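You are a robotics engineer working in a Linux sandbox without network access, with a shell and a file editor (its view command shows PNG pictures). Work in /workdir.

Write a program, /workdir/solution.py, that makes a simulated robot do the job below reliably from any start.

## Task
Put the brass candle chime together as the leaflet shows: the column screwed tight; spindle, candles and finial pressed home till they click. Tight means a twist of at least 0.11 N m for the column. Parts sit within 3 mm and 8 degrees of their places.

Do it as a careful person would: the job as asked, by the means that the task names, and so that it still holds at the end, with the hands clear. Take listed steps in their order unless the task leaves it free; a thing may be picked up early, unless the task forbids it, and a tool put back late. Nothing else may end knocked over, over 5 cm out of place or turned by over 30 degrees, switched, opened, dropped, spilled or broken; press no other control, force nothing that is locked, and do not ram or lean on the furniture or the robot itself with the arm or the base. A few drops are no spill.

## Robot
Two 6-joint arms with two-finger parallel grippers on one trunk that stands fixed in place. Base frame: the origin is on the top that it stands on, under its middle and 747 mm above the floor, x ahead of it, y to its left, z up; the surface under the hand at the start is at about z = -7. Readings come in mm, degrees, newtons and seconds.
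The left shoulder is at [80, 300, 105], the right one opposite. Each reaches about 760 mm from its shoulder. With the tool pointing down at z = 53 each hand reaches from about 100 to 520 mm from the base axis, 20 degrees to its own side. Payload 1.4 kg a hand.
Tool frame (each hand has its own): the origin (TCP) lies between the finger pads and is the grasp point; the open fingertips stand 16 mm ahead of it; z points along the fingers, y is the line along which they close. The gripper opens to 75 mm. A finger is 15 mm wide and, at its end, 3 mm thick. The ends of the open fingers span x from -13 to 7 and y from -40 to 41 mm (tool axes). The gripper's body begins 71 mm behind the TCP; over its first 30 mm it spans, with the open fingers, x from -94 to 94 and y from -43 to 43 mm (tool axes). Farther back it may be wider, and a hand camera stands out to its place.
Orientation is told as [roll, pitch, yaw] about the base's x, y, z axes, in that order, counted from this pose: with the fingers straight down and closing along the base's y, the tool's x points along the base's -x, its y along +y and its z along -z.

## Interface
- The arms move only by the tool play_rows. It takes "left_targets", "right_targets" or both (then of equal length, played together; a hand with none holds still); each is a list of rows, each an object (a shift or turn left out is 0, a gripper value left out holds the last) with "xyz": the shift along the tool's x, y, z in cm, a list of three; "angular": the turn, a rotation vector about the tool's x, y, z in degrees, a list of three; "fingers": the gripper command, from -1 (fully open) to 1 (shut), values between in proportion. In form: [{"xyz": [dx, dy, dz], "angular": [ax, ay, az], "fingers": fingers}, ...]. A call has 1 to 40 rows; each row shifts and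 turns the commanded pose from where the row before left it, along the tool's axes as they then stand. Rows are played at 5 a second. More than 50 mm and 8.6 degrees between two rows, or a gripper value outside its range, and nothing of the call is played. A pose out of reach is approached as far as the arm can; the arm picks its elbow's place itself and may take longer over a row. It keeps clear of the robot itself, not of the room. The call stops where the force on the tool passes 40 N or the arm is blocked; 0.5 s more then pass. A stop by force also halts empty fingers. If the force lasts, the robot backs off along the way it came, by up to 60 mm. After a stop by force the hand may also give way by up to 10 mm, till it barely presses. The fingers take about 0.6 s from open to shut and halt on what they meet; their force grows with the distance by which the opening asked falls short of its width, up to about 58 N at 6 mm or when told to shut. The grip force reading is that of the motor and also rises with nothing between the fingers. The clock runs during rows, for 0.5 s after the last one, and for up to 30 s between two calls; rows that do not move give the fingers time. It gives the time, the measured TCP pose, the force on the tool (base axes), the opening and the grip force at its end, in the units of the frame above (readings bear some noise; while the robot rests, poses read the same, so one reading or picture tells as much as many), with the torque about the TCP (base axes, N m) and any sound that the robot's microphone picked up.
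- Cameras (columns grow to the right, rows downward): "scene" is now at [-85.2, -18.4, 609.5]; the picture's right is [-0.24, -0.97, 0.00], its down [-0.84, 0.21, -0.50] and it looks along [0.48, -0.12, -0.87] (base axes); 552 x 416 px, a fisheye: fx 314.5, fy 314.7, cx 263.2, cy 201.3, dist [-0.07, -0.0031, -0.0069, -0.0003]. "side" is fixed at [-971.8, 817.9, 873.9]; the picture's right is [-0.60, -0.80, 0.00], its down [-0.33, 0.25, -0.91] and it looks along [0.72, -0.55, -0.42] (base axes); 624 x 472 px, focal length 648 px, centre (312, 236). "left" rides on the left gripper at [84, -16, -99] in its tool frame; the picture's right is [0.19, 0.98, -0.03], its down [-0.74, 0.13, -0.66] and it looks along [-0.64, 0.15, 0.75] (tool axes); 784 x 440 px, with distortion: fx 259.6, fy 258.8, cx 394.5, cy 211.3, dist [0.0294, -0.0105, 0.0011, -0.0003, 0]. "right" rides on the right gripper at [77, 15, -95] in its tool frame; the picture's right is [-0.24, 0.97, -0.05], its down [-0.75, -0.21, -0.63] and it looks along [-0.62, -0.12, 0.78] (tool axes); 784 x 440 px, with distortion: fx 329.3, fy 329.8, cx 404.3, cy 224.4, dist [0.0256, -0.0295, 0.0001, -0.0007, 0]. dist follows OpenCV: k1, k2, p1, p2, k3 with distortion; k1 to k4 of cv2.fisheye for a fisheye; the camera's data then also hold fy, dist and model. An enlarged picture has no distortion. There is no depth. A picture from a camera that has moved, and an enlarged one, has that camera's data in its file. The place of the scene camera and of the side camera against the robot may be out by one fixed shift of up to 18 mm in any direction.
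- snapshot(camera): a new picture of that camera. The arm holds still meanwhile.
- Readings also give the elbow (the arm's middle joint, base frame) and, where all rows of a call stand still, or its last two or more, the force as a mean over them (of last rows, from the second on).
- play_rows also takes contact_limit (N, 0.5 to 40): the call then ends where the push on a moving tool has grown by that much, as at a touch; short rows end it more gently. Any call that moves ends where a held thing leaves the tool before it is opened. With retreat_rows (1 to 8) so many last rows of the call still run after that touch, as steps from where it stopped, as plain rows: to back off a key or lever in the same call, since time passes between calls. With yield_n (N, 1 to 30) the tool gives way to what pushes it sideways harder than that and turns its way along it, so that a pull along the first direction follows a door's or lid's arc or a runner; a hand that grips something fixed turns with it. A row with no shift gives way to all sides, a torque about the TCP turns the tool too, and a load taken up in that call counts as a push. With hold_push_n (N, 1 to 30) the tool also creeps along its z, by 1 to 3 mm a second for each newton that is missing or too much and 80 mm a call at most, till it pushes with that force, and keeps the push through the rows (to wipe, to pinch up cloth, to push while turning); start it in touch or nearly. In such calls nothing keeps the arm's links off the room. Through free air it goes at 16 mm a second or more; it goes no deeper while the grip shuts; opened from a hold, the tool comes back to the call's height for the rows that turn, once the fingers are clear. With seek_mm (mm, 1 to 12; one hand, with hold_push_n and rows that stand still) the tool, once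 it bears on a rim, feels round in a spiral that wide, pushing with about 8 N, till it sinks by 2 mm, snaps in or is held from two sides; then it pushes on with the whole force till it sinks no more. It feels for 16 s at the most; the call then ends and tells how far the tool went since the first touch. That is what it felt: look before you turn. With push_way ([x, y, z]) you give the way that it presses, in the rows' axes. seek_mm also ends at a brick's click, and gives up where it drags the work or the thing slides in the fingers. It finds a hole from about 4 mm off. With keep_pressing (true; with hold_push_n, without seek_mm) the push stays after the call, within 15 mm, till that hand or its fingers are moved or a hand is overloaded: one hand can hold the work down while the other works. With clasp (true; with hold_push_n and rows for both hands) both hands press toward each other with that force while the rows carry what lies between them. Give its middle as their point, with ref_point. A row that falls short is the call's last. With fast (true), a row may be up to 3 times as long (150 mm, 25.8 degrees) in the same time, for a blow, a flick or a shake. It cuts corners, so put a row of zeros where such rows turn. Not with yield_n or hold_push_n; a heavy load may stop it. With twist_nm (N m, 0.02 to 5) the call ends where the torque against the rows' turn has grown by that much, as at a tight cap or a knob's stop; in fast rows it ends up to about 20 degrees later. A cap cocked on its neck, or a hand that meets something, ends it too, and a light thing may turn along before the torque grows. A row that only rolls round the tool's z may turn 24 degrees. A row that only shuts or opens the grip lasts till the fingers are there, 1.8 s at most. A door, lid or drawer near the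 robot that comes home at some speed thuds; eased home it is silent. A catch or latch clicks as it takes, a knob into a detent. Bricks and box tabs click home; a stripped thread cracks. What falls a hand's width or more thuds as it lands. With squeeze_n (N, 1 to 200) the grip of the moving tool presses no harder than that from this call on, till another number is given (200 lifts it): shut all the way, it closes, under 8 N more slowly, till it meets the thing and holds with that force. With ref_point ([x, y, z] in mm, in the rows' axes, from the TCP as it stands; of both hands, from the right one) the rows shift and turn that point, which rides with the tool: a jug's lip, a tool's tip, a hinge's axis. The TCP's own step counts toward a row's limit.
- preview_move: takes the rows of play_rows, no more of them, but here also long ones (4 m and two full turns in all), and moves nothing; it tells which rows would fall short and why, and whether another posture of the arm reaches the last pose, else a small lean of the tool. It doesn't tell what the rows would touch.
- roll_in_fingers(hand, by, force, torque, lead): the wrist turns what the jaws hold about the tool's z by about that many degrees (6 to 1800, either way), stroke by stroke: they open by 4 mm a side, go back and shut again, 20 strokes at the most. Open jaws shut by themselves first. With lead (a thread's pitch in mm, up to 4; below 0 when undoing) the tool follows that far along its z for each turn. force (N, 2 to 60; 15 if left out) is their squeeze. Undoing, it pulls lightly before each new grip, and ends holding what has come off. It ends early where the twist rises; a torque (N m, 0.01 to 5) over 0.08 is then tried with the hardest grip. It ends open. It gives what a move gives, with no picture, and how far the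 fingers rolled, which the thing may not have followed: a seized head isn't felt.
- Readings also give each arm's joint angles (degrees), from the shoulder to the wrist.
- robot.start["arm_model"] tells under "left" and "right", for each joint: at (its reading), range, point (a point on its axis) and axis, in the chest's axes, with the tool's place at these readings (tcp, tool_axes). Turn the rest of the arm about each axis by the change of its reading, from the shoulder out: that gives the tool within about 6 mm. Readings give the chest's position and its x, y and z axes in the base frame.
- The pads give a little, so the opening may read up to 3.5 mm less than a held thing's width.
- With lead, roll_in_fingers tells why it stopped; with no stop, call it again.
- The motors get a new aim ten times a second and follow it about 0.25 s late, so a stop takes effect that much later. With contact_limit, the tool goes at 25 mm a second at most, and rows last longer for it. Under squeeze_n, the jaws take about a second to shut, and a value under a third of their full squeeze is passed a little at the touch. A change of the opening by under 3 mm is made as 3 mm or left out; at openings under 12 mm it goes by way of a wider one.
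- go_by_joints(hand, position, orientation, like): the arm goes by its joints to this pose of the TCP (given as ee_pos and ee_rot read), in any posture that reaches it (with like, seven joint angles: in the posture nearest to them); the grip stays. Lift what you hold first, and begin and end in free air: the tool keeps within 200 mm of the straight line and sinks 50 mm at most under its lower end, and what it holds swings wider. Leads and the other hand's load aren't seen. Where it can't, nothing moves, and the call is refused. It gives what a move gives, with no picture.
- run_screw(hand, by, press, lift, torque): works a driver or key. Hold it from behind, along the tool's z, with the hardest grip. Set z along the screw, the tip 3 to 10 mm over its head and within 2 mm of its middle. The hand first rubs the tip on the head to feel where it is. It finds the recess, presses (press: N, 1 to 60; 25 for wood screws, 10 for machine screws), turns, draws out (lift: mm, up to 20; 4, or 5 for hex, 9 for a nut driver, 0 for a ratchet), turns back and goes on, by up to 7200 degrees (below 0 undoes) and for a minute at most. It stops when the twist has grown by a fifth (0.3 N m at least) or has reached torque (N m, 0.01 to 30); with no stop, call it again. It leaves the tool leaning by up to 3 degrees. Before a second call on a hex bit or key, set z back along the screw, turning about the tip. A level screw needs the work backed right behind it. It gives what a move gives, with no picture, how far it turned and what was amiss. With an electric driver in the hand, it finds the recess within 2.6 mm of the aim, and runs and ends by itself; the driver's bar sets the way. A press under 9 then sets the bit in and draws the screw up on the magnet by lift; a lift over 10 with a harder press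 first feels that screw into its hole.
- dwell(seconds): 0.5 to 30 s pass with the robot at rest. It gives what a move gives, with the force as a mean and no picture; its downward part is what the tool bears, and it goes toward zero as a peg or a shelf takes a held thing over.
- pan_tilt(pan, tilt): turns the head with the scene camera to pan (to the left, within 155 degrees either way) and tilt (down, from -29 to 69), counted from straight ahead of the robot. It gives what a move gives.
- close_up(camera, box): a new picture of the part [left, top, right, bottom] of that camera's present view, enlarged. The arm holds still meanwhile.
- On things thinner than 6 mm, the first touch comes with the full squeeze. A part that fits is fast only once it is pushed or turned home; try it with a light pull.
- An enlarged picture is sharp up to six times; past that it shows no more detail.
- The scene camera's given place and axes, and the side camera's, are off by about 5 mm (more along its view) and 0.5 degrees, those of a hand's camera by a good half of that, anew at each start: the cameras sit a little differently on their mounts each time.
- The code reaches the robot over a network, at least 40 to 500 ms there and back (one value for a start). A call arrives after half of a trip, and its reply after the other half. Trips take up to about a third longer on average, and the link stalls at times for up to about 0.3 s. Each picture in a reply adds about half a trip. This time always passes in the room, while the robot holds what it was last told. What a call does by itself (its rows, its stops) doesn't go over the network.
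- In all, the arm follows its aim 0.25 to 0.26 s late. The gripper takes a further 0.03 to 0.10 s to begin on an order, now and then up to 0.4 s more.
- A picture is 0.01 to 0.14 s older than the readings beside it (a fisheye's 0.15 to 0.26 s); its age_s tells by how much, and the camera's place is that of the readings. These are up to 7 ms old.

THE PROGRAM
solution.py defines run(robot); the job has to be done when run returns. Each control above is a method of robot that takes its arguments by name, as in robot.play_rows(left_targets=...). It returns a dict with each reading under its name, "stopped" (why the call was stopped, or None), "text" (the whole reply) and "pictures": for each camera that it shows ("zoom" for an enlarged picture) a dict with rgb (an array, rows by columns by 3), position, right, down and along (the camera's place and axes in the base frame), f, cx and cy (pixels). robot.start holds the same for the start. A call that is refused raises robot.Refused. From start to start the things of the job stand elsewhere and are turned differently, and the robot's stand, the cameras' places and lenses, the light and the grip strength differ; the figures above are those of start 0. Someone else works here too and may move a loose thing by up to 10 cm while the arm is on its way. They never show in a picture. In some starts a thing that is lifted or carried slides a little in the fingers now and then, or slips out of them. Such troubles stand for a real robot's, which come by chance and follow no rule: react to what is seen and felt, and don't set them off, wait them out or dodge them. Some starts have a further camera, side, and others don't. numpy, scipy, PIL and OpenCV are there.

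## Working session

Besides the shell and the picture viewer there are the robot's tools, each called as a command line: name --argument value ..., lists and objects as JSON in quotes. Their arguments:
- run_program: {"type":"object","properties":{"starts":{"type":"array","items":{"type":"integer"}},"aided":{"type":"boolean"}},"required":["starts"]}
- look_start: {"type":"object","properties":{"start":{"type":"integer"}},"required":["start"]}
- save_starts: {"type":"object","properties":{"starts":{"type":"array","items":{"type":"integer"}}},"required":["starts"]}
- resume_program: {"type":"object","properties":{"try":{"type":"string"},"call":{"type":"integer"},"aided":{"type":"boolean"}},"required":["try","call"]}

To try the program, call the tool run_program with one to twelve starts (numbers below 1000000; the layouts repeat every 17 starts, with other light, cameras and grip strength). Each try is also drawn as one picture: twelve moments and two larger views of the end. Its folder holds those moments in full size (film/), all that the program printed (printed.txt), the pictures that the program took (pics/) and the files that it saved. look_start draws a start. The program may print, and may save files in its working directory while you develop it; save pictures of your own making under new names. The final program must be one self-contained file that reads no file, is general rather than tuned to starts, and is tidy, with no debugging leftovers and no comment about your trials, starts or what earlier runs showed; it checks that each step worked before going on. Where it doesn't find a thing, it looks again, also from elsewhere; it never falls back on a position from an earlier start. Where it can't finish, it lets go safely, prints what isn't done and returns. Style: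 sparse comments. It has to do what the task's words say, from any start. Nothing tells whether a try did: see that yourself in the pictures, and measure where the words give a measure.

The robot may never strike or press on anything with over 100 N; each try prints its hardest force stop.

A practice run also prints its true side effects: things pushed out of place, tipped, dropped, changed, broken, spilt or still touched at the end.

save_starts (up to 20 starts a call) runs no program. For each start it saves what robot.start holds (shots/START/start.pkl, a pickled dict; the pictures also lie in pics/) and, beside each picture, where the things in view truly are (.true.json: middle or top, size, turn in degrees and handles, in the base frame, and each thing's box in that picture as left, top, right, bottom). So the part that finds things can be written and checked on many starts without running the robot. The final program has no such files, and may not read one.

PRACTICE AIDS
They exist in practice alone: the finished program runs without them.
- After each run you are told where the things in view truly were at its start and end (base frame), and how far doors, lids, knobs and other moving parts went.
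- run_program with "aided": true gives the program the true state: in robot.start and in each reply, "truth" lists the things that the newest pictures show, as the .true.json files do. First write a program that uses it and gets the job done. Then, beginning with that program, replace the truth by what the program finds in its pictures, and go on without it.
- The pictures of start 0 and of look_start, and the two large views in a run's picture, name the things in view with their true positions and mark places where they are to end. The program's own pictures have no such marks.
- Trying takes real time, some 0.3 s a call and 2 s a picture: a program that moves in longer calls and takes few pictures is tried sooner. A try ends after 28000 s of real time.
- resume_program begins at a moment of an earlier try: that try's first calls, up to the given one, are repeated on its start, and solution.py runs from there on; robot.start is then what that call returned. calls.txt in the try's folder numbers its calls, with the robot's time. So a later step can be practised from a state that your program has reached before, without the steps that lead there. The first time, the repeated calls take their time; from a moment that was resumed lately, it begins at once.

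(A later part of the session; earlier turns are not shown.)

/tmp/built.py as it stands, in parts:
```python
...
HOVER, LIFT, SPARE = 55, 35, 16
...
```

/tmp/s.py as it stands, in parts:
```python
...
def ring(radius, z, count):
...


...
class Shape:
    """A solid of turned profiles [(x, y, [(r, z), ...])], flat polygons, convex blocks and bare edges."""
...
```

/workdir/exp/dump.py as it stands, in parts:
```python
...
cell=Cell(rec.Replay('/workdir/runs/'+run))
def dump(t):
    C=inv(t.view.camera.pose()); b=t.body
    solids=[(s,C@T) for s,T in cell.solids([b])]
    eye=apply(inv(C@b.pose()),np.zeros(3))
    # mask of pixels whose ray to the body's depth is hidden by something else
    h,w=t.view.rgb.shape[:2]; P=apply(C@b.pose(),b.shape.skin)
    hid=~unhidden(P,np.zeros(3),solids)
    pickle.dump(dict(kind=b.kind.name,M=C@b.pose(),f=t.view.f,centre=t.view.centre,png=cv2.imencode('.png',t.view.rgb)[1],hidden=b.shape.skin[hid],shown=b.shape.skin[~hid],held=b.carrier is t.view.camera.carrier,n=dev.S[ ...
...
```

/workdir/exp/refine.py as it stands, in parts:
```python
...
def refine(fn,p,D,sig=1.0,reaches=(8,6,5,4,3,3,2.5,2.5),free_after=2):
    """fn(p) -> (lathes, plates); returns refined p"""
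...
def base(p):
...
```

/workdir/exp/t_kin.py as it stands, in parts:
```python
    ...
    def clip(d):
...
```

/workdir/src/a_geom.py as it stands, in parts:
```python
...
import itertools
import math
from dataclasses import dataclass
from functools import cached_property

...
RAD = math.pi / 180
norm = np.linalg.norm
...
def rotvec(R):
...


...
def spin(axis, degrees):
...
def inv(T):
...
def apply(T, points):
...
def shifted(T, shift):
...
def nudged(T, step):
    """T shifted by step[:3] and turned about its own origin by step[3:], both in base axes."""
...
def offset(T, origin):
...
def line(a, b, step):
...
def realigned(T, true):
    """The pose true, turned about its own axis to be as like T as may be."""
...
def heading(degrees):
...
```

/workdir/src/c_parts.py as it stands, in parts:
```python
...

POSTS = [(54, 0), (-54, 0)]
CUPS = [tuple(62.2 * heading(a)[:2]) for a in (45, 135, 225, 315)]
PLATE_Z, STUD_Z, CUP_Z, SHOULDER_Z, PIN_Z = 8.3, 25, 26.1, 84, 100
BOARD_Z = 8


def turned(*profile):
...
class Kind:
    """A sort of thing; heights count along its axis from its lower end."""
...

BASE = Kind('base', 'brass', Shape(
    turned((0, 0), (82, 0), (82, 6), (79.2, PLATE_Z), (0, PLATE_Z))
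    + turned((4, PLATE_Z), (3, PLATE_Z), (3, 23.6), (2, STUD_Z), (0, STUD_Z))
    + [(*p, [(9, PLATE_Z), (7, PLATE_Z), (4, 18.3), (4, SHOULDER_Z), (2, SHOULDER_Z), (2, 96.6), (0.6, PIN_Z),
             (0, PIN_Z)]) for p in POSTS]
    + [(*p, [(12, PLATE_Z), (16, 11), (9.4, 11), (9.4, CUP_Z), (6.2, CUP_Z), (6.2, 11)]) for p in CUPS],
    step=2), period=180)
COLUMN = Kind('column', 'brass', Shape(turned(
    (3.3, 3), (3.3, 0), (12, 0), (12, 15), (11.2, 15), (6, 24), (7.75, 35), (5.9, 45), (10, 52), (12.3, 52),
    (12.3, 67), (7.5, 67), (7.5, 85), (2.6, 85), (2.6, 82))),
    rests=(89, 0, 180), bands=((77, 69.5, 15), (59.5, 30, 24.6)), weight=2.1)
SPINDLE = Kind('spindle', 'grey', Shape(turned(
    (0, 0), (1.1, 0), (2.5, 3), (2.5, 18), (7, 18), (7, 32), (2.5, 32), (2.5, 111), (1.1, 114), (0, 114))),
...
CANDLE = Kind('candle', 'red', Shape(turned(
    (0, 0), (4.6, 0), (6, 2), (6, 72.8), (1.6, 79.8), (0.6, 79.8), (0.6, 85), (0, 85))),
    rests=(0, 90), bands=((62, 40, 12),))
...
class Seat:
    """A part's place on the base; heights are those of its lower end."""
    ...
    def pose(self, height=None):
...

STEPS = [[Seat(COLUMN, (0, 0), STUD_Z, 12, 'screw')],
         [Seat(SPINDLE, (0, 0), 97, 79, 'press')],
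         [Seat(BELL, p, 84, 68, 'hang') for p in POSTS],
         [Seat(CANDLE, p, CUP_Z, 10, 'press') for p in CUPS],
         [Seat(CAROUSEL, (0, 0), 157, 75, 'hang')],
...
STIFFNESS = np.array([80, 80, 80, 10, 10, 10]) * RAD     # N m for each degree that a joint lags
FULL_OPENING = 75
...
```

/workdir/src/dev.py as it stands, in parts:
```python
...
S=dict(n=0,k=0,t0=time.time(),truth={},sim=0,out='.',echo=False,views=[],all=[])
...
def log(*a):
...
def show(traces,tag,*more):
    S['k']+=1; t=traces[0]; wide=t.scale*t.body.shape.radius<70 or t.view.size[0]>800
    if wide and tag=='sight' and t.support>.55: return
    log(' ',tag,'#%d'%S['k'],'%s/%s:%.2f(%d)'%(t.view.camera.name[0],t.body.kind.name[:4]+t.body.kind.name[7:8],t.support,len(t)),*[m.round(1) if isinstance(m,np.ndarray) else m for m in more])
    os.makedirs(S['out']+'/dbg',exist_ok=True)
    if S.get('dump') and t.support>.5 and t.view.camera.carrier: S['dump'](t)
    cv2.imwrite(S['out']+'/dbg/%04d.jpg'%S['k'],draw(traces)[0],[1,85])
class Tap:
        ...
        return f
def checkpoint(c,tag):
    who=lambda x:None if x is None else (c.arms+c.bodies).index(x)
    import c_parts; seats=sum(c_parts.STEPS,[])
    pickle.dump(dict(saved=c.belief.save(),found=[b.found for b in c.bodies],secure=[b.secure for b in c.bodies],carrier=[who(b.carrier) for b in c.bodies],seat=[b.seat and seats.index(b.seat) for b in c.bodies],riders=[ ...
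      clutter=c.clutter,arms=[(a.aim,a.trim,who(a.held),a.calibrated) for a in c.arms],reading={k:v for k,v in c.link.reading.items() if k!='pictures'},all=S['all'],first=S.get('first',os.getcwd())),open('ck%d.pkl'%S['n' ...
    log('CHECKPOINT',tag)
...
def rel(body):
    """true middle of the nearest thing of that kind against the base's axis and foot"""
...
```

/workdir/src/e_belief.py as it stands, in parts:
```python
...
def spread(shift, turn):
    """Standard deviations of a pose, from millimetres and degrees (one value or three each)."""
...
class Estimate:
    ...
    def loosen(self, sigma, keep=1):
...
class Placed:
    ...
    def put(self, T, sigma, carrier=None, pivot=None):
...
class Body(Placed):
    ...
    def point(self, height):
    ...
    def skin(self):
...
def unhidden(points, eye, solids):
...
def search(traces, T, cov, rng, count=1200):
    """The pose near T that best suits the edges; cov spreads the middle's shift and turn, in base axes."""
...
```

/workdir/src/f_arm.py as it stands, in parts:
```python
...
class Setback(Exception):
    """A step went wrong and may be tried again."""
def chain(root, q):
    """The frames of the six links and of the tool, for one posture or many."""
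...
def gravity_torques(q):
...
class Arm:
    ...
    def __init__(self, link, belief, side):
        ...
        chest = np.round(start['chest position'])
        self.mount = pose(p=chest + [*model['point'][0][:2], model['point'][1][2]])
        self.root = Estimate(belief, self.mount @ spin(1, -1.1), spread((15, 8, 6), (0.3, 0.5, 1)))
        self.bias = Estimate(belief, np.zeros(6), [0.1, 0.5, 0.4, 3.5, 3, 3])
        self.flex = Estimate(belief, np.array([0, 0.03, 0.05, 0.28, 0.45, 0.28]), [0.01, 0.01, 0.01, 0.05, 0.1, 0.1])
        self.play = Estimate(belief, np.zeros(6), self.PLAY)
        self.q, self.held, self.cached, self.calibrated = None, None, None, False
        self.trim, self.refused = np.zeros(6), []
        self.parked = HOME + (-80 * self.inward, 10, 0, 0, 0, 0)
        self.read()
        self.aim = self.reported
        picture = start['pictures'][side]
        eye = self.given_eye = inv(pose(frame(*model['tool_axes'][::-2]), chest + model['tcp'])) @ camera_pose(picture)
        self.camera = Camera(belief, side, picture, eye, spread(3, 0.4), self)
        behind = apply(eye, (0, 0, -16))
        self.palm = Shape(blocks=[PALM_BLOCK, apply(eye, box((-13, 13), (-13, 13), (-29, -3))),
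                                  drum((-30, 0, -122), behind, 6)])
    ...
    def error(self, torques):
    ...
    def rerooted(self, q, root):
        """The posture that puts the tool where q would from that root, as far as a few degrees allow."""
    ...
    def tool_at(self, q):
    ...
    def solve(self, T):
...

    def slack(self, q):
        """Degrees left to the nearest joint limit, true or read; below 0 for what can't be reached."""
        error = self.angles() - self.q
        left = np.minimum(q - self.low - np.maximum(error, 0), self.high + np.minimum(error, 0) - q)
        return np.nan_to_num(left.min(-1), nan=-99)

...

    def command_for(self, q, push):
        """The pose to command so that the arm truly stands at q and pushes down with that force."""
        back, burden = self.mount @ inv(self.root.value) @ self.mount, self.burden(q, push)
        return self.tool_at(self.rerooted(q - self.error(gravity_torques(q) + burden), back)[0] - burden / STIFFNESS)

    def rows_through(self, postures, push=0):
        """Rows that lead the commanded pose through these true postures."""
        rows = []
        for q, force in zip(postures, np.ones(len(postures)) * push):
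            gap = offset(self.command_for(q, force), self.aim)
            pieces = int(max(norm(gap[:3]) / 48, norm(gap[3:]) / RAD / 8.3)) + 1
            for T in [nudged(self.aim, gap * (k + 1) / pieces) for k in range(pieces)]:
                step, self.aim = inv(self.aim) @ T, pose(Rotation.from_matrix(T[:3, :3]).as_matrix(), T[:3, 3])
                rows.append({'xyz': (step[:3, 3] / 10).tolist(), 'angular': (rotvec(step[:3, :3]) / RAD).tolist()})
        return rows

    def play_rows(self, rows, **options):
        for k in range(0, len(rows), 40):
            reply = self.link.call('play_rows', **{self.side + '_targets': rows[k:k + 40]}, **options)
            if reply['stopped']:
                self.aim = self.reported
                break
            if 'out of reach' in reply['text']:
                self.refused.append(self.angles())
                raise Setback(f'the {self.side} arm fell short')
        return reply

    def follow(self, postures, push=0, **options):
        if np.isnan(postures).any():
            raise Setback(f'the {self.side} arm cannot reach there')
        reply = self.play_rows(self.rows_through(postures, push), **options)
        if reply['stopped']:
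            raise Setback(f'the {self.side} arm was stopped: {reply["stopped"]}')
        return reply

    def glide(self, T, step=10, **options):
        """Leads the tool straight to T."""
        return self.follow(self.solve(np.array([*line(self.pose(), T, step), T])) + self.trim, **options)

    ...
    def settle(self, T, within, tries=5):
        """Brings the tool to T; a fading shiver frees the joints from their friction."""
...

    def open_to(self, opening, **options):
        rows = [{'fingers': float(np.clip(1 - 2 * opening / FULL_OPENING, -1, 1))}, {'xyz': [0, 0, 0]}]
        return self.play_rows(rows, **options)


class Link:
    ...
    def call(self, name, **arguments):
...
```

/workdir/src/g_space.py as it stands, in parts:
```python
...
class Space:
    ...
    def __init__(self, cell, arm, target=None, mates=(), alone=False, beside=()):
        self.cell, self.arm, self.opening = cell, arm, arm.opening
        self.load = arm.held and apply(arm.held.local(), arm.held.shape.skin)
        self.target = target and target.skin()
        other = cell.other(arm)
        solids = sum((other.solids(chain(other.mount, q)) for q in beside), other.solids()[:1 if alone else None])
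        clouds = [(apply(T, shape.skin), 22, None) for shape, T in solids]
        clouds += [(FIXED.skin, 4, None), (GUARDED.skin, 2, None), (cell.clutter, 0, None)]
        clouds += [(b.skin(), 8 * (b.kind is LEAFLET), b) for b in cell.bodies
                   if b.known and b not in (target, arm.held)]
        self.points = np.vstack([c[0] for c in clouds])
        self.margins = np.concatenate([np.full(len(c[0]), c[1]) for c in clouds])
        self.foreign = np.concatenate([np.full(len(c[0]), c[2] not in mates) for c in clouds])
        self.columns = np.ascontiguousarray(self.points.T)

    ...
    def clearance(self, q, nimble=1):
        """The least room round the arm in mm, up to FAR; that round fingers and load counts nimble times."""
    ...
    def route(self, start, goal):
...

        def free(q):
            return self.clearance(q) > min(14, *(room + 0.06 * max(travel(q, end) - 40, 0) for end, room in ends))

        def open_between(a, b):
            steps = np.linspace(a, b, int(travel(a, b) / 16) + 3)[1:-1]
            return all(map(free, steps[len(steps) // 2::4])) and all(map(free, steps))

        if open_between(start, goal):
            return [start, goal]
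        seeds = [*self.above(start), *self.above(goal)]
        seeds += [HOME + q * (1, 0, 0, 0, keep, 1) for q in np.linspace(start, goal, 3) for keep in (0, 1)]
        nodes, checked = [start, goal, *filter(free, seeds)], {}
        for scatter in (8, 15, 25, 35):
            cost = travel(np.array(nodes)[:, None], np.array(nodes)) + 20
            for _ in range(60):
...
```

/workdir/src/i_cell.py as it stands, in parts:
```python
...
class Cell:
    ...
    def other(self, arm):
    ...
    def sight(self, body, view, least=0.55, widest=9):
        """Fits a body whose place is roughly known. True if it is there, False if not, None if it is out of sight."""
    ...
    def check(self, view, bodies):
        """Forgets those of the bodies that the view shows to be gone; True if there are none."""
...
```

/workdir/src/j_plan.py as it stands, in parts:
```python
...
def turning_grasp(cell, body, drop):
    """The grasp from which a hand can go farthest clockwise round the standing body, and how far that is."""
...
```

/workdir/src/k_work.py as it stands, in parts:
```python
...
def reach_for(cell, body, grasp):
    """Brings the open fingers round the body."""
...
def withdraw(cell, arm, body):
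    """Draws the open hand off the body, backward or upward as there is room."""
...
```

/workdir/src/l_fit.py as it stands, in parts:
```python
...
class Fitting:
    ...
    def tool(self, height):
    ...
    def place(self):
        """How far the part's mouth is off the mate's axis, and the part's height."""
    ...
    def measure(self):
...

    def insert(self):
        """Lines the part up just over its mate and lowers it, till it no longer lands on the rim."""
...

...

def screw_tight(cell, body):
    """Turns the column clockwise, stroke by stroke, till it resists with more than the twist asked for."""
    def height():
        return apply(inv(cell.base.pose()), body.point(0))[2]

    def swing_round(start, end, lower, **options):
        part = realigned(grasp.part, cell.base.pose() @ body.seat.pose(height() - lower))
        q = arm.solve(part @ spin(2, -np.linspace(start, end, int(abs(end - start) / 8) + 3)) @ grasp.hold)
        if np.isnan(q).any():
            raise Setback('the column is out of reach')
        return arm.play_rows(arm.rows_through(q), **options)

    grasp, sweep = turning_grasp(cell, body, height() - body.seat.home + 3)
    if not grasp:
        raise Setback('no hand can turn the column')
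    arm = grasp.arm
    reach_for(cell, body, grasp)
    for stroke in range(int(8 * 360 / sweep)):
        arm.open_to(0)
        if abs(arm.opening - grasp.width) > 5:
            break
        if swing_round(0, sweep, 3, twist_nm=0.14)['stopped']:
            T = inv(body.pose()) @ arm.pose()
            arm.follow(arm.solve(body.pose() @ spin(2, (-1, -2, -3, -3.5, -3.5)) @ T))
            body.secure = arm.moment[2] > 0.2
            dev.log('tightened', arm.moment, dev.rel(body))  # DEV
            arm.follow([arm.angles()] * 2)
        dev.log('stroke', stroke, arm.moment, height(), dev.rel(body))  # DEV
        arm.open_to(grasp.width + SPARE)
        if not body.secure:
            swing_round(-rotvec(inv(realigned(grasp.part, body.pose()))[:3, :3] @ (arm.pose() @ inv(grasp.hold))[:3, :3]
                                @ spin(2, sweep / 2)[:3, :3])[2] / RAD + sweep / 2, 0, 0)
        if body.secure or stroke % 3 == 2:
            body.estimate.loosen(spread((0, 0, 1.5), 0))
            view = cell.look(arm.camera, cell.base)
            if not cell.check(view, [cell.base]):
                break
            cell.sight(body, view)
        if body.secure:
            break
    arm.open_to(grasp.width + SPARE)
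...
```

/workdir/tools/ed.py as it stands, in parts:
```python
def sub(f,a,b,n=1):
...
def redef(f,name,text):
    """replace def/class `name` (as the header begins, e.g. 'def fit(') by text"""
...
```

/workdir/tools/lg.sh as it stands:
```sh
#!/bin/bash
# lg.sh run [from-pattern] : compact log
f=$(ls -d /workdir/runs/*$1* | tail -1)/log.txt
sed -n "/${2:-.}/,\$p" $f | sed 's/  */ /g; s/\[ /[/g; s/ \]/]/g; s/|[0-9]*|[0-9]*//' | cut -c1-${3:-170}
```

```bash
cd /workdir
python3 - <<'E'
import sys; sys.path.insert(0,'tools')
from ed import *
sub('c_parts.py',"""POSTS = [(54, 0), (-54, 0)]
CUPS = [tuple(62.2 * heading(a)[:2]) for a in (45, 135, 225, 315)]
PLATE_Z, STUD_Z, CUP_Z, SHOULDER_Z, PIN_Z = 8.3, 25, 26.1, 84, 100""","""POSTS = [(54.1, 0), (-54.1, 0)]
CUPS = [(x, y) for x in (44.1, -44.1) for y in (44.1, -44.1)]
PLATE_Z, STUD_Z, CUP_Z, SHOULDER_Z, PIN_Z = 12, 26, 27.6, 85, 100""")
s=open('src/c_parts.py').read()
a=s.index("BASE = Kind("); b=s.index("SPINDLE = Kind(")
s=s[:a]+"""BASE = Kind('base', 'brass', Shape(
    turned((0, 0), (82, 0), (82, 7.4), (78.8, 10.4), (0, PLATE_Z))
    + turned((4, PLATE_Z), (2.9, PLATE_Z), (2.9, 24.5), (1.8, STUD_Z), (0, STUD_Z))
    + [(*p, [(9, 11.6), (6.8, 11.6), (3.9, 19.6), (3.9, SHOULDER_Z), (1.9, SHOULDER_Z), (1.9, 97.4), (0.85, PIN_Z),
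             (0, PIN_Z)]) for p in POSTS]
    + [(*p, [(13, 11.3), (16, 12.3), (9.3, 12.5), (9.3, CUP_Z), (6.15, CUP_Z), (6.15, PLATE_Z)]) for p in CUPS],
    step=2), period=180)
COLUMN = Kind('column', 'brass', Shape(turned(
    (3.3, 3), (3.3, 0), (11.95, 0), (11.95, 15.6), (10.8, 15.6), (5.8, 24.3), (7.85, 35.4), (6, 45.6), (10.5, 52),
    (12.3, 52), (12.3, 67), (7.45, 67), (7.45, 85), (2.7, 85), (2.7, 82))),
    rests=(89, 0, 180), bands=((77, 69.5, 15), (59.5, 30, 24.6)), weight=2.1)
"""+s[b:]
s=s.replace("Seat(CANDLE, p, CUP_Z, 10,","Seat(CANDLE, p, CUP_Z, PLATE_Z,").replace("STUD_Z, 12, 'screw'","STUD_Z, PLATE_Z, 'screw'")
open('src/c_parts.py','w').write(s)
sub('a_geom.py',"import math\n","import math\nimport re\n")
redef('f_arm.py','def slack(','''
    def reading_for(self, q, torques):
        """What the joints read when the arm truly stands at q."""
        return self.rerooted(q - self.error(torques), self.mount @ inv(self.root.value) @ self.mount)[0]

    def slack(self, q):
        """Degrees left to the nearest joint limit, true or read; below 0 for what can't be reached."""
        read = self.reading_for(q, self.torques)
        left = np.minimum(np.minimum(q, read) - self.low, self.high - np.maximum(q, read))
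        return np.nan_to_num(left.min(-1), nan=-99)
''')
redef('f_arm.py','def command_for(','''
    def command_for(self, q, push):
        """The pose to command so that the arm truly stands at q and pushes down with that force."""
        burden = self.burden(q, push)
        q = self.reading_for(q, gravity_torques(q) + burden) - burden / STIFFNESS
        return self.tool_at(np.clip(q, self.low + 0.3, self.high - 0.3))
''')
redef('f_arm.py','def rows_through(','''
    def commands_through(self, postures, push):
        """Commanded poses, a row apart, that lead the arm through these true postures."""
        aims = [self.aim]
        for q, force in zip(postures, np.ones(len(postures)) * push):
            gap = offset(goal := self.command_for(q, force), aims[-1])
            pieces = int(max(norm(gap[:3]) / 48, norm(gap[3:]) / RAD / 8.3)) + 1
            aims += [nudged(aims[-1], gap * k / pieces) for k in range(1, pieces)] + [goal]
        return aims[1:]
''')
redef('f_arm.py','def play_rows(','''
    def play_rows(self, aims, **fingers):
        steps = [inv(a) @ b for a, b in itertools.pairwise([self.aim, *aims])]
        rows = [{'xyz': (T[:3, 3] / 10).tolist(), 'angular': (rotvec(T[:3, :3]) / RAD).tolist()} for T in steps]
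        reply = self.link.call('play_rows', **{self.side + '_targets': [fingers] * bool(fingers) + rows})
        if reply['stopped']:
            self.aim = self.reported
            raise Setback(f'the {self.side} arm was {reply["stopped"]}')
        short = re.search(r'out of reach.*?rows? (\\d+)', reply['text'])
        self.aim = aims[int(short[1]) - 1 if short and not fingers else -1]
        if short and not fingers:
            self.refused.append(self.angles())
            raise Setback(f'the {self.side} arm fell short')
''')
redef('f_arm.py','def follow(','''
    def follow(self, postures, push=0):
        if np.isnan(postures).any():
            raise Setback(f'the {self.side} arm cannot reach there')
        aims = self.commands_through(postures, push)
        for k in range(0, len(aims), 40):
            self.play_rows(aims[k:k + 40])
''')
redef('f_arm.py','def glide(','''
    def glide(self, T, step=10):
        """Leads the tool straight to T."""
        self.follow(self.solve(np.array([*line(self.pose(), T, step), T])) + self.trim)
''')
redef('f_arm.py','def open_to(','''
    def open_to(self, opening):
        self.play_rows([self.aim], fingers=float(np.clip(1 - 2 * opening / FULL_OPENING, -1, 1)))
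''')
sub('f_arm.py',"HOME + (-80 * self.inward, 10, 0, 0, 0, 0)","HOME + (-80 * self.inward, 20, -12, 0, 0, 0)")
sub('g_space.py',"""        solids = sum((other.solids(chain(other.mount, q)) for q in beside), other.solids()[:1 if alone else None])
""","""        postures = [other.parked if alone else other.angles(), *beside]
        solids = [solid for q in postures for solid in other.solids(chain(other.mount, q))]
""")
sub('g_space.py',"""        if open_between(start, goal):
""","""        if self.clearance(goal) < 0:
            return None
        if open_between(start, goal):
""")
redef('l_fit.py','def insert(','''
    def lower(self):
        """Lowers the part; where it lands on the rim, circles with a light push till it drops in."""
        arm, T = self.arm, self.tool(self.seat.meet - 10)
        for radius in (0, 1.5, 2.5, 3.5, 5):
            if radius:
                arm.follow(arm.solve(np.array([shifted(T, p) for p in ring(radius, 0, 12)])) + arm.trim)
            else:
                arm.glide(T, 2.5)
            dev.log('lowered', radius, self.place(), arm.force, dev.rel(self.body))  # DEV
            if self.place()[2] < self.seat.meet - 4:
                return True
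        return False

    def insert(self):
        """Lines the part up just over its mate and gets it started there."""
        arm, seat = self.arm, self.seat
        for _ in range(3):
            for _ in range(3):
                arm.settle(self.tool(seat.meet + 6), 0.7, 4)
                self.measure()
                if norm(self.place()[:2]) < 0.9:
                    break
            if self.lower():
                return
            arm.glide(self.tool(seat.meet + 10), 4)
        raise Setback(f'the {self.body.kind.name} does not go in')
''')
redef('l_fit.py','def screw_tight(','''
def screw_tight(cell, body):
    """Turns the column clockwise, stroke by stroke, till it resists with well over the twist asked for."""
    def height():
        return apply(inv(cell.base.pose()), body.point(0))[2]

    def go_round(start, end, lower):
        part = realigned(grasp.part, cell.base.pose() @ body.seat.pose(height() - lower))
        angles = np.linspace(start, end, int(abs(end - start) / 8.1) + 2)[1:]
        arm.follow(arm.solve(part @ spin(2, -angles) @ grasp.hold))

    def resistance(count):
        """The least of the latest twists, beyond the friction of the joints."""
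        return min(twists[-count:]) - min(np.median(twists), 0.12)

    def look():
        cell.base.estimate.loosen(spread((0.7, 0.7, 0), (0, 0, 5)) * body.secure)
        body.estimate.loosen(spread((0, 0, 1), 0))
        view = cell.look(arm.camera, cell.base)
        if not cell.check(view, [cell.base]):
            raise Setback('the base is not where it was')
        cell.sight(body, view)

    grasp, sweep = turning_grasp(cell, body, height() - body.seat.home + 3)
    if not grasp:
        raise Setback('no hand can turn the column')
    arm, twists = grasp.arm, [0.1] * 3
    reach_for(cell, body, grasp)
    for _ in range(int(6 * 360 / sweep)):
        turn = 0
        try:
            arm.open_to(0)
            while turn < sweep and not body.secure and abs(arm.opening - grasp.width) < 5:
                go_round(turn, turn := min(turn + (4 if resistance(1) > 0.07 else 16), sweep), 2)
                twists.append(arm.moment[2])
                body.secure = resistance(2) > 1.5 * TIGHT_TWIST
        finally:
            arm.open_to(grasp.width + SPARE)
        dev.log('stroke', turn, twists[-13:], height(), dev.rel(body))  # DEV
        if body.secure or not turn:
            break
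        go_round(turn, 0, 0)
        look()
    withdraw(cell, arm, body)
    look()
    dev.log('screwed', body.secure, height(), dev.rel(body))  # DEV
    body.secure &= height() < body.seat.home + 2
    if not body.secure:
        raise Setback('the column is not tight yet')
    body.put(cell.base.pose() @ body.seat.pose(), spread(0.2, 0.2), cell.base)
''')
sub('c_parts.py',"BOARD_Z = 8\n","BOARD_Z = 8\nTIGHT_TWIST = 0.11\n")
# always keep close sightings for shape work
sub('dev.py',"    if S.get('dump') and t.support>.5 and t.view.camera.carrier: S['dump'](t)\n","    if S.get('cell') and t.support>.5 and t.view.camera.carrier and t.body.kind.bands and t.body.kind.name!='column' and os.path.exists('/workdir/v/DUMP'): dump(t)\n")
open('src/dev.py','a').write('''def dump(t):
    from e_belief import inv,apply,unhidden
    C=inv(t.view.camera.pose()); b=t.body; hid=~unhidden(apply(C@b.pose(),b.shape.skin),np.zeros(3),[(s,C@T) for s,T in S['cell'].solids([b])])
    pickle.dump(dict(M=C@b.pose(),f=t.view.f,centre=t.view.centre,png=cv2.imencode('.png',t.view.rgb)[1],hidden=b.shape.skin[hid],shown=b.shape.skin[~hid],held=b.carrier is t.view.camera.carrier),open('/workdir/v/sights/%s_%s_%04d.pkl'%(b.kind.name.replace(' ',''),os.path.basename(os.getcwd()),S['k']),'wb'))
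''')
sub('dev.py',"def checkpoint(c,tag):\n","def checkpoint(c,tag):\n    S['cell']=c\n")
E
touch v/DUMP; grep -n "play_rows\|rows_through\|\*\*options" src/?_*.py; python3 tools/build.py; tools/dev_sol.sh; for i in 0 1 2 3 4 5 6 7 8 9 10 11 12 13 14 15 16; do python3 tools/summ.py $i | tail -1 | tr ';' '\n' | grep " base\|column\|finial" | tr '\n' ';'; echo " <- $i"; done
```

```text
src/f_arm.py:200:    def play_rows(self, aims, **fingers):
src/f_arm.py:203:        reply = self.link.call('play_rows', **{self.side + '_targets': [fingers] * bool(fingers) + rows})
src/f_arm.py:218:            self.play_rows(aims[k:k + 40])
src/f_arm.py:244:        self.play_rows([self.aim], fingers=float(np.clip(1 - 2 * opening / FULL_OPENING, -1, 1)))
2046 lines
 base [267, -133, 43] y76; column [105, -534, 5] y-136 TILT89; finial [276, -251, 9] y92 TILT59; <- 0
 base [361, -18, 46] y-86; column [398, -125, 8] y120 TILT89; finial [216, -188, 5] y-85 TILT85; <- 1
 base [313, -23, 42] y82; column [385, -132, 4] y1 TILT89; finial [354, -220, 9] y-170 TILT84; <- 2
 base [372, -75, 43] y165; column [152, -236, 6] y-133 TILT87; finial [155, -130, 2] y-166 TILT84; <- 3
 base [274, -140, 46] y-100; column [263, -310, 16] y8 TILT88; finial [179, -339, 14] y67 TILT84; <- 4
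 base [348, -27, 48] y144; column [229, -158, 11] y95 TILT88; finial [134, -257, 8] y168 TILT85; <- 5
 base [343, 39, 41] y-85; column [455, -86, 3] y-140 TILT89; finial [289, -294, 8] y101 TILT84; <- 6
 base [226, -95, 48] y70; column [356, -278, 16] y4 TILT81; finial [83, -452, 7] y-167 TILT85; <- 7
 base [312, -86, 47] y-9; column [302, -238, 13] y-139 TILT97; finial [255, -285, 15] y-120 TILT83; <- 8
 base [410, -234, 42] y-94; column [214, -379, 7] y95 TILT97; finial [391, -368, 9] y172 TILT84; <- 9
 base [257, -62, 42] y-82; column [331, -517, 4] y-157 TILT89; finial [217, -197, 9] y135 TILT84; <- 10
 base [346, 13, 42] y179; column [114, -94, 5] y-36 TILT88; finial [241, -61, 2] y163 TILT85; <- 11
 base [397, -108, 44] y-95; column [213, -170, 6] y22 TILT89; finial [175, -267, 3] y-94 TILT85; <- 12
 base [365, -6, 46] y-30; column [143, -151, 8] y6 TILT89; finial [326, -420, 6] y-103 TILT110; <- 13
 base [317, -4, 43] y-95; column [390, -385, 9] y-28 TILT97; finial [505, -98, 3] y-5 TILT84; <- 14
 base [346, 51, 45] y-97; column [111, -13, 8] y175 TILT89; finial [289, -42, 5] y169 TILT85; <- 15
 base [351, -75, 44] y-160; column [136, -168, 6] y-99 TILT89; finial [274, -201, 3] y-138 TILT85; <- 16
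```

run_program --starts '[19,33]' --aided true

```text
start 19: the program ran to its end; ended at 4727 s after 3491 calls; force stops 0; side effects: none; picture: runs/032_start19/film.png
truly, at the start (base frame, mm): chime base middle [313.0, -23.0, 42.0], turned 82.0 degrees; boat carousel middle [232.0, -382.0, 40.0], turned 168.0 degrees; fan wheel middle [341.0, -381.0, 12.0], turned -70.0 degrees; bell middle [132.0, 189.0, 7.0], turned -130.0 degrees; bell middle [410.0, 352.0, 7.0], turned -18.0 degrees; column middle [385.0, -132.0, 4.0], turned 1.0 degrees; spindle middle [386.0, -241.0, 57.0], turned -95.0 degrees; finial middle [354.0, -220.0, 9.0], turned -170.0 degrees; chime candle middle [228.0, 205.0, 42.0], turned 101.0 degrees; chime candle middle [297.0, 237.0, 42.0], turned -116.0 degrees; chime candle middle [238.0, 139.0, 42.0], turned 1.0 degrees; chime candle middle [308.0, 148.0, 42.0], turned 31.0 degrees; brass parts board middle [304.0, -314.0, 4.0], turned -95.0 degrees; candle board middle [302.0, 193.0, 4.0], turned -83.0 degrees; leaflet middle [557.0, -7.0, 125.0], turned -89.0 degrees; yellow napkin middle [274.0, 610.0, 8.0], its own corners [[158.0, 653.0, -4.0], [195.0, 567.0, -8.0], [333.0, 515.0, -5.0], [305.0, 669.0, -4.0]], 33% lying open
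truly, at the end (base frame, mm): chime base middle [319.0, -18.0, 42.0], turned 77.0 degrees; boat carousel middle [232.0, -382.0, 40.0], turned 168.0 degrees; fan wheel middle [341.0, -381.0, 12.0], turned -70.0 degrees; bell middle [334.0, 86.0, 4.0], turned 124.0 degrees; bell middle [380.0, 72.0, 4.0], turned 144.0 degrees; column middle [319.0, -18.0, 47.0], turned 162.0 degrees; spindle middle [319.0, -18.0, 128.0], turned 133.0 degrees; finial middle [355.0, -220.0, 9.0], turned -170.0 degrees; chime candle middle [228.0, 205.0, 42.0], turned 101.0 degrees; chime candle middle [297.0, 237.0, 42.0], turned -116.0 degrees; chime candle middle [238.0, 139.0, 42.0], turned 1.0 degrees; chime candle middle [308.0, 148.0, 42.0], turned 31.0 degrees; orange t-shirt middle [206.0, -706.0, 27.0], its own corners (two of the hem, then the upper outer ends) [[161.0, -713.0, -5.0], [202.0, -718.0, -7.0], [254.0, -776.0, -7.0], [183.0, -604.0, -7.0]], the middle of its top edge [259.0, -690.0, -1.0], 20% lying open; yellow napkin middle [274.0, 610.0, 8.0], its own corners [[158.0, 653.0, -4.0], [195.0, 567.0, -8.0], [333.0, 515.0, -5.0], [305.0, 669.0, -4.0]], 33% lying open; brass parts board middle [304.0, -314.0, 4.0], turned -95.0 degrees
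Setback: the fingers missed the bell
Setback: the fingers missed the bell
Setback: the bell cannot be taken up as it lies
Setback: the bell cannot be taken up as it lies
Setback: the bell cannot be taken up as it lies
Setback: the bell cannot be taken up as it lies
Setback: the bell cannot be taken up as it lies
Setback: the bell cannot be taken up as it lies
Not fitted: bell, bell, candle, candle, candle, candle, carousel, fan wheel, finial

start 33: the program ran to its end; ended at 667 s after 398 calls; force stops 0; side effects: none; picture: runs/032_start33/film.png
truly, at the start (base frame, mm): chime base middle [351.0, -75.0, 44.0], turned -160.0 degrees; boat carousel middle [210.0, -314.0, 42.0], turned 15.0 degrees; fan wheel middle [324.0, -432.0, 14.0], turned -38.0 degrees; bell middle [387.0, 155.0, 17.0], turned -117.0 degrees; bell middle [418.0, 68.0, 9.0], turned 153.0 degrees; column middle [136.0, -168.0, 6.0], turned -99.0 degrees; spindle middle [371.0, -294.0, 59.0], turned 23.0 degrees; finial middle [274.0, -201.0, 3.0], turned -138.0 degrees; chime candle middle [213.0, 207.0, 45.0], turned -75.0 degrees; chime candle middle [283.0, 206.0, 45.0], turned 86.0 degrees; chime candle middle [206.0, 138.0, 45.0], turned -97.0 degrees; chime candle middle [293.0, 100.0, 45.0], turned 96.0 degrees; brass parts board middle [291.0, -366.0, 6.0], turned -94.0 degrees; candle board middle [282.0, 161.0, 6.0], turned -91.0 degrees; yellow napkin middle [360.0, 556.0, 10.0], its own corners [[248.0, 610.0, -2.0], [277.0, 520.0, -5.0], [408.0, 455.0, -3.0], [396.0, 611.0, -2.0]], 33% lying open; leaflet middle [570.0, -52.0, 127.0], turned -98.0 degrees
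truly, at the end (base frame, mm): chime base middle [303.0, -49.0, 44.0], turned -159.0 degrees; boat carousel middle [210.0, -314.0, 42.0], turned 15.0 degrees; fan wheel middle [324.0, -432.0, 14.0], turned -38.0 degrees; bell middle [387.0, 155.0, 17.0], turned -117.0 degrees; bell middle [418.0, 68.0, 9.0], turned 153.0 degrees; column middle [303.0, -49.0, 49.0], turned 63.0 degrees; spindle middle [359.0, -114.0, 8.0], turned -143.0 degrees; finial middle [274.0, -201.0, 3.0], turned -138.0 degrees; chime candle middle [213.0, 207.0, 45.0], turned -75.0 degrees; chime candle middle [283.0, 206.0, 45.0], turned 86.0 degrees; chime candle middle [206.0, 138.0, 45.0], turned -97.0 degrees; chime candle middle [293.0, 100.0, 45.0], turned 96.0 degrees; orange t-shirt middle [159.0, -747.0, 29.0], its own corners (two of the hem, then the upper outer ends) [[112.0, -749.0, -3.0], [153.0, -758.0, -5.0], [199.0, -822.0, -5.0], [146.0, -643.0, -5.0]], the middle of its top edge [213.0, -736.0, 1.0], 20% lying open; yellow napkin middle [360.0, 556.0, 10.0], its own corners [[248.0, 610.0, -2.0], [277.0, 520.0, -5.0], [408.0, 455.0, -3.0], [396.0, 611.0, -2.0]], 33% lying open; brass parts board middle [291.0, -366.0, 6.0], turned -94.0 degrees
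Setback: the left camera could not be tied to the base
Setback: the fingers missed the spindle
Setback: the spindle is not where it was
Setback: the spindle cannot be taken up as it lies
Setback: the spindle cannot be taken up as it lies
Setback: the spindle cannot be taken up as it lies
Setback: the spindle cannot be taken up as it lies
Setback: the spindle cannot be taken up as it lies
Setback: the spindle cannot be taken up as it lies
Not fitted: spindle, bell, bell, candle, candle, candle, candle, carousel, fan wheel, finial
```

```bash
cd /workdir && tools/lg.sh 032_start19 PLAN 150 | grep "PLAN\|SETB\|>>\|lowered\|RELOC\|pushed\|seated\|screwed\|stroke\|CHECK\|closed\|in hand" | head -70; echo; tools/lg.sh 032_start33 PLAN 150 | grep "PLAN\|SETB\|>>\|lowered\|RELOC\|pushed\|seated\|screwed\|CHECK\|closed\|in hand" | head -40
```

```text
60 PLAN column 9.52 right -54 15 [0 0] off [3.5 -0.9 -5.2] tilt 90/89
73 closed 14.20 15 [0.7 -0.1 -0.6]
75 in hand [-0.49 0.48 -0.19 -0.04 -0.16 -0.48] 14.20
100 lowered 0 [0.36 0.78 18.51] [-0.2 -0.3 -0.3] true r0 h19 y167 t0
102 pushed 2 [0.04 0.65 14.87] [0.2 -0.8 -0.3] true r0 h16 y167 t0
103 seated [-0.22 0.06 15.48] true r0 h16 y167 t0
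136 stroke 216 [0.04 0.05 0.03 0.06 0.07 0.03 0.07 0.04 0.03 0.04 0.08 0.08 0.02] 16.00 true r0 h15 y-49 t0
154 stroke 216 [0.06 0.07 0.08 0.05 0.05 0.05 0.06 0.02 0.04 0.05 0.04 0.04 0.04] 15.40 true r0 h15 y95 t0
172 stroke 216 [0.07 0.06 0.06 0.05 0.01 0.01 0.05 0.07 0.07 0.05 0.04 0.07 0.05] 14.77 true r0 h14 y-121 t0
190 stroke 216 [0.05 0.03 0.06 0.05 0.07 0.05 0.07 0.07 0.10 0.05 0.08 0.03 0.07] 14.22 true r0 h14 y22 t0
208 stroke 216 [0.04 0.02 0.03 0.06 0.05 0.04 0.08 0.04 0.01 0.01 0.04 0.00 0.11] 13.54 true r0 h13 y167 t0
226 stroke 216 [0.05 0.09 0.06 0.00 0.02 0.06 0.06 0.05 0.09 0.02 0.06 0.08 0.01] 12.88 true r0 h12 y-49 t0
243 stroke 148 [0.07 0.09 0.06 0.06 0.06 0.05 0.02 0.15 0.15 0.16 0.21 0.24 0.38] 12.29 true r0 h12 y166 t0
245 screwed True 12.17 true r0 h12 y166 t0
252 CHECKPOINT next spindle
252 PLAN spindle 4.03 right -24 14 [0 0] off [1. -0.8 -1.5] tilt 0/0
262 closed 12.20 14 [0.3 -1.6 0.8]
264 in hand [-2.6 -1.94 -3.21 1.01 -2.41 1.92] 12.20
281 lowered 0 [0.08 0.24 90.51] [-0.3 -0.6 -0.5] true r0 h90 y138 t0
283 pushed 8 [0.98 2.11 78.51] [0.8 0. 8.3] true r0 h80 y138 t0
284 pushed 12 [0.23 2.35 77.61] [0.2 -0.3 12.1] true r0 h80 y138 t0
285 >> play_rows None [heard: snap]
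285 pushed 16 [0.01 3.31 76.08] [-0.9 -0.8 15.5] true r0 h79 y138 t0
286 seated [0.08 0.55 79.29] true r1 h79 y138 t0
300 CHECKPOINT next bell
300 PLAN bell 3.19 left -24 12 [54.10 0] off [-0.3 0.8 0.3] tilt 1/0
309 closed 10.30 12 [-1.2 0.1 -0.1]
311 in hand [-0.36 0. 0.48 0.05 0.31 0.19] 10.30
327 lowered 0 [-0.27 0.14 77.35] [0.1 1.2 0.6] true r54 h77 y9 t1
329 pushed 2 [0.07 0.14 71.12] [0.8 0.2 3.] true r55 h71 y9 t0
330 seated [-0.2 -0.25 72.45] true r54 h72 y9 t0
347 closed 10.10 12 [0.3 -1.5 1.4]
349 pushed 2 [-0.12 -0.24 70.77] [-0.5 1.1 3.1] true r54 h71 y10 t0
350 seated [-0.45 -0.25 71.18] true r54 h71 y10 t0
365 closed 10.40 12 [0. -0.2 0.1]
367 pushed 2 [-0.12 -0.04 70.75] [-2.2 2. 2.1] true r54 h71 y9 t1
368 seated [-0.58 0.11 71.15] true r54 h71 y9 t0
384 closed 10.40 12 [0.8 0.1 0.8]
386 pushed 2 [-0.4 -0.05 70.62] [0. 0.1 3.7] true r54 h71 y11 t1
387 seated [-1.11 0.29 70.91] true r54 h71 y10 t1
402 closed 10.10 12 [-0.2 -1.5 1.5]
404 pushed 2 [-0.23 -0.36 70.65] [-0.8 1.5 1.4] true r54 h71 y11 t0
405 seated [-0.69 -0.35 71.14] true r54 h71 y11 t1
421 closed 10.60 12 [-0.6 0.7 -0.8]
423 pushed 2 [-0.34 -0.12 71.18] [-1. 0.9 2.2] true r54 h71 y13 t0
424 seated [-0.66 -0.13 71.49] true r54 h71 y13 t0
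440 closed 10.60 12 [-0.7 0. -0.4]
442 pushed 2 [-0.31 0.07 71.32] [-1.4 1. 2.] true r54 h71 y12 t1
443 seated [-0.64 0.03 71.72] true r54 h71 y12 t1
461 closed 10.40 12 [-1.3 1.3 -0.1]
463 pushed 2 [-0.3 0.14 71.6] [0.6 1.3 5.8] true r54 h71 y12 t1
464 seated [-0.67 0.11 71.81] true r54 h71 y12 t1
480 closed 10.40 12 [0.7 1.7 2.6]
482 pushed 2 [-0.36 -0.15 71.25] [0.9 0.5 5.1] true r54 h71 y12 t1
483 seated [-0.79 -0.2 71.65] true r54 h71 y12 t1
498 closed 10.60 12 [0.4 -1.2 0.2]
500 pushed 2 [-0.27 -0.43 71.57] [0.9 -0.7 3.5] true r54 h71 y13 t1
501 seated [-0.39 -0.5 71.88] true r54 h71 y13 t1
516 closed 10.30 12 [-0.5 0.5 0.]
518 pushed 2 [-0.33 -0.27 71.49] [0.2 0.2 3.4] true r54 h71 y10 t1
519 seated [-0.91 -0.14 71.88] true r54 h71 y10 t1
537 closed 10.40 12 [-0.6 0.2 0.2]
539 pushed 2 [-0.31 -0.68 71.84] [0.4 -0.2 3.6] true r54 h71 y12 t1
540 seated [-0.64 -0.7 72.24] true r54 h71 y12 t0
556 closed 10.30 12 [0.7 -0.3 0.3]
558 pushed 2 [-0.46 -0.4 70.58] [0.3 0.8 5.] true r53 h71 y8 t1
559 seated [-0.81 -0.34 70.98] true r53 h71 y8 t1
574 closed 10.30 12 [-0.8 0.6 0.5]
576 pushed 2 [-0.13 0.25 71.06] [-0.4 0.4 2.7] true r53 h71 y7 t1
577 seated [-0.4 0.31 71.47] true r53 h71 y7 t1

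86 PLAN column 4.55 left -46 15 [0 0] off [1.7 -0.3 -0.9] tilt 90/89
99 closed 14.00 15 [0.1 0.2 0.6]
102 in hand [-3.11 -2.54 1.64 0.53 -1.3 2.56] 14.00
125 lowered 0 [-0.86 -0.31 21.51] [0.1 -0.2 -2.6] true r1 h22 y63 t0
127 pushed 2 [0.2 -0.16 15.24] [-0.1 -0.6 1.2] true r0 h16 y64 t0
128 seated [-0.5 -0.53 15.74] true r0 h16 y64 t0
271 screwed True 11.99 true r0 h12 y63 t0
277 CHECKPOINT next spindle
277 PLAN spindle 4.89 right -12 14 [0 0] off [3.9 -1.9 -3.2] tilt 2/2
287 closed 12.50 14 [0.6 -0.7 0.9]
289 in hand [0.16 0.67 1.89 -1.4 2.51 -0.73] 12.50
310 lowered 0 [0.06 0.14 87.74] [0.8 -0.2 -0.2] true r8 h103 y-121 t2
312 pushed 8 [-1.04 -0.44 80.2] [-0.3 0.6 8.3] true r8 h97 y-121 t2
313 pushed 12 [-1.54 -0.24 80.01] [0.7 -0.2 14.1] true r8 h97 y-121 t2
314 pushed 16 [-1.77 -0.76 79.68] [-1.4 -0.6 16.8] true r8 h97 y-121 t2
315 pushed 20 [-3.36 -1.53 78.78] [-0.1 0.5 20.2] true r8 h97 y-121 t2
316 pushed 24 [-4.81 -2.69 74.42] [0.1 0.4 25.] true r8 h97 y-121 t2
317 pushed 28 [-5.29 -3.03 74.06] [-0.3 0. 28.2] true r8 h97 y-121 t2
318 pushed 32 [-5.86 -3.58 73.55] [-1.5 -0.7 30.6] true r8 h97 y-121 t2
319 seated [0.43 -0.26 80.55] true r8 h97 y-121 t2
321 >> play_rows None [heard: thud]
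335 closed 0.00 14 [0.1 -1.2 -0.7]
335 SETBACK the fingers missed the spindle
363 CHECKPOINT next spindle
363 PLAN spindle 11.27 left -36 14 [0 0] off [314.7 545.3 19.4] tilt 87/102
368 SETBACK the spindle is not where it was
378 CHECKPOINT next spindle
378 SETBACK the spindle cannot be taken up as it lies
382 CHECKPOINT next spindle
382 SETBACK the spindle cannot be taken up as it lies
386 CHECKPOINT next spindle
386 SETBACK the spindle cannot be taken up as it lies
390 CHECKPOINT next spindle
390 SETBACK the spindle cannot be taken up as it lies
394 CHECKPOINT next spindle
394 SETBACK the spindle cannot be taken up as it lies
398 CHECKPOINT next spindle
398 SETBACK the spindle cannot be taken up as it lies
```

```bash
cd /workdir && tools/lg.sh 032_start33 PLAN 130 | awk '$1>=277 && $1<=310' | grep -v "settle\| s/\(part\|cand\|leaf\)" | head -70
```

```text
277 CHECKPOINT next spindle
277 PLAN spindle 4.89 right -12 14 [0 0] off [3.9 -1.9 -3.2] tilt 2/2
280 sight #181 r/spin:0.79(188) [-2.2 2. 1.6] [3.4 2.4 3.6] 0.00 1.00
281 sight #182 r/parto:0.80(194) [0.6 0. 0.] [1.1 0.9 1.2] 0.00 0.69
281 sight #183 r/fan e:0.78(169) [-0.5 1.8 1.9] [1.2 1.2 1.5] 0.00 0.65
281 sight #184 r/carol:0.72(260) [-3. 3.1 5.] [0.9 0.9 1.2] 0.68 0.75
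281 sight #185 r/spin:0.56(188) [2.3 -1.1 -0.8] [1.9 1.8 1.8] 0.00 1.00
283 sight #186 r/spin:0.84(186) [0.5 -0.7 -0.2] [1.1 1.3 1.2] 0.00 0.99
286 sight #187 r/spin:0.85(168) [0.1 0.2 -0.6] [1. 1.2 1.] 0.00 0.89
286 grasp miss [0.38 0.16 1.36]
287 closed 12.50 14 [0.6 -0.7 0.9]
289 sight #188 r/spin:0.76(141) [-0.1 -0.4 1.] [1.4 2.2 2.5] 0.00 0.73
289 in hand [0.16 0.67 1.89 -1.4 2.51 -0.73] 12.50
292 sight #189 r/base:0.79(242) [-0.4 0.5 -0.4] [2.1 2.6 2.] 0.00 0.93
292 sight #190 r/candb:0.87(94) [0.1 0.1 -0.] [1.2 0.9 0.9] 0.00 0.27
292 sight #191 r/cand:0.77(139) [-0.1 -0.1 -0.] [0.7 0.7 0.8] 0.00 0.85
293 sight #192 r/spin:0.63(143) [-0.8 1.4 -1.8] [2. 1.2 2.3] 0.00 0.74
293 sight #193 r/spin:0.63(147) [-1.2 2.9 -5.1] [2. 1.2 2.3] 0.12 0.77
293 sight #194 r/spin:0.68(166) [-2.9 7.1 -16.9] [2. 1.2 2.3] 1.00 0.86
296 sight #195 r/base:0.78(235) [0.3 0.1 0.2] [3.1 3.8 2.9] 0.00 0.90
297 sight #196 l/base:0.86(229) [-1. -0.5 0.5] [2.6 1.4 2.1] 0.00 0.88
298 sight #197 r/base:0.68(223) [0. -0. -0.] [0.8 0.9 0.8] 0.00 0.59
298 sight #198 r/colu:0.72(233) [-0.2 0.3 -1.1] [0.7 0.7 0.8] 0.00 0.91
298 sight #199 r/spin:0.73(160) [0. -0.4 1.2] [0.8 0.9 1.2] 0.00 0.84
298 seen right [True True True] [-1.45 2.61 116.18]
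299 sight #200 s/base:0.77(126) [-0.2 0.2 0.2] [0.7 0.7 0.7] 0.00 0.28
299 sight #201 s/colu:0.69(129) [-0.4 0. 0.8] [0.7 0.7 0.7] 0.00 0.47
299 seen scene [True True None] [-1.47 2.59 116.12]
300 sight #202 l/base:0.87(212) [-0.1 -0.1 0.2] [0.9 0.8 0.9] 0.00 0.43
300 sight #203 l/colu:0.77(224) [-0.3 -0.5 -0.4] [0.7 0.7 0.7] 0.00 0.72
300 sight #204 l/spin:0.15(64) [0.7 -1.1 1.1] [0.8 0.8 0.9] 0.00 0.31
300 sight #205 l/spin:0.17(56) [1.3 -2.4 2.3] [0.8 0.8 0.9] 0.39 0.27
300 seen left [True True None] [-1.49 2.61 116.1]
300 measured [-1.49 2.61 116.1] [0.26 0.33 0.58] true r4 h131 y-125 t1
305 sight #206 r/base:0.68(213) [0.5 -0.3 1.2] [1.4 1.6 1.2] 0.00 0.54
305 sight #207 r/colu:0.69(252) [0.4 -0.2 1.] [0.7 0.7 0.8] 0.00 0.97
305 sight #208 r/spin:0.67(163) [0. 0.1 -0.] [0.8 0.8 0.9] 0.00 0.85
305 seen right [True True True] [0.45 1.03 104.25]
306 sight #209 l/base:0.89(209) [0.1 0.1 0.1] [1. 0.8 0.9] 0.00 0.43
306 sight #210 l/colu:0.76(224) [-0.3 -0.4 -0.3] [0.7 0.7 0.7] 0.00 0.72
306 sight #211 l/spin:0.09(61) [0.4 -1.9 0.5] [0.8 0.8 0.9] 0.00 0.29
306 sight #212 l/spin:0.15(63) [0.6 -2.3 0.8] [0.8 0.8 0.9] 0.16 0.30
306 seen left [True True None] [0.44 1.03 104.24]
306 measured [0.44 1.03 104.24] [0.23 0.23 0.51] true r7 h119 y-121 t2
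308 sight #213 r/base:0.71(211) [-1.1 1. -0.3] [1. 1. 0.9] 0.00 0.54
308 sight #214 r/colu:0.67(249) [0.2 0.1 0.1] [0.7 0.7 0.7] 0.00 0.96
308 sight #215 r/spin:0.61(164) [-0.5 0.6 -0.4] [0.8 0.7 0.9] 0.00 0.86
308 seen right [True True True] [0.39 -0.77 104.52]
309 sight #216 l/base:0.87(212) [0. 0.1 0.1] [1. 0.8 0.9] 0.00 0.43
309 sight #217 l/colu:0.77(222) [-0.2 -0.5 -0.7] [0.7 0.7 0.7] 0.00 0.72
309 sight #218 l/spin:0.02(66) [1.3 -0.8 0.8] [0.7 0.8 0.9] 0.00 0.32
309 sight #219 l/spin:0.15(66) [1.6 -0.9 1.7] [0.7 0.8 0.9] 0.09 0.32
309 seen left [True True None] [0.38 -0.76 104.51]
309 measured [0.38 -0.76 104.51] [0.23 0.23 0.5] true r9 h120 y-121 t2
310 lowered 0 [0.06 0.14 87.74] [0.8 -0.2 -0.2] true r8 h103 y-121 t2
```

```bash
cd /workdir && python3 tools/mont.py v/a.png 3 0.66 runs/032_start33/dbg/{0188,0192,0194,0199,0204,0218}.jpg
```

```text
(no output)
```

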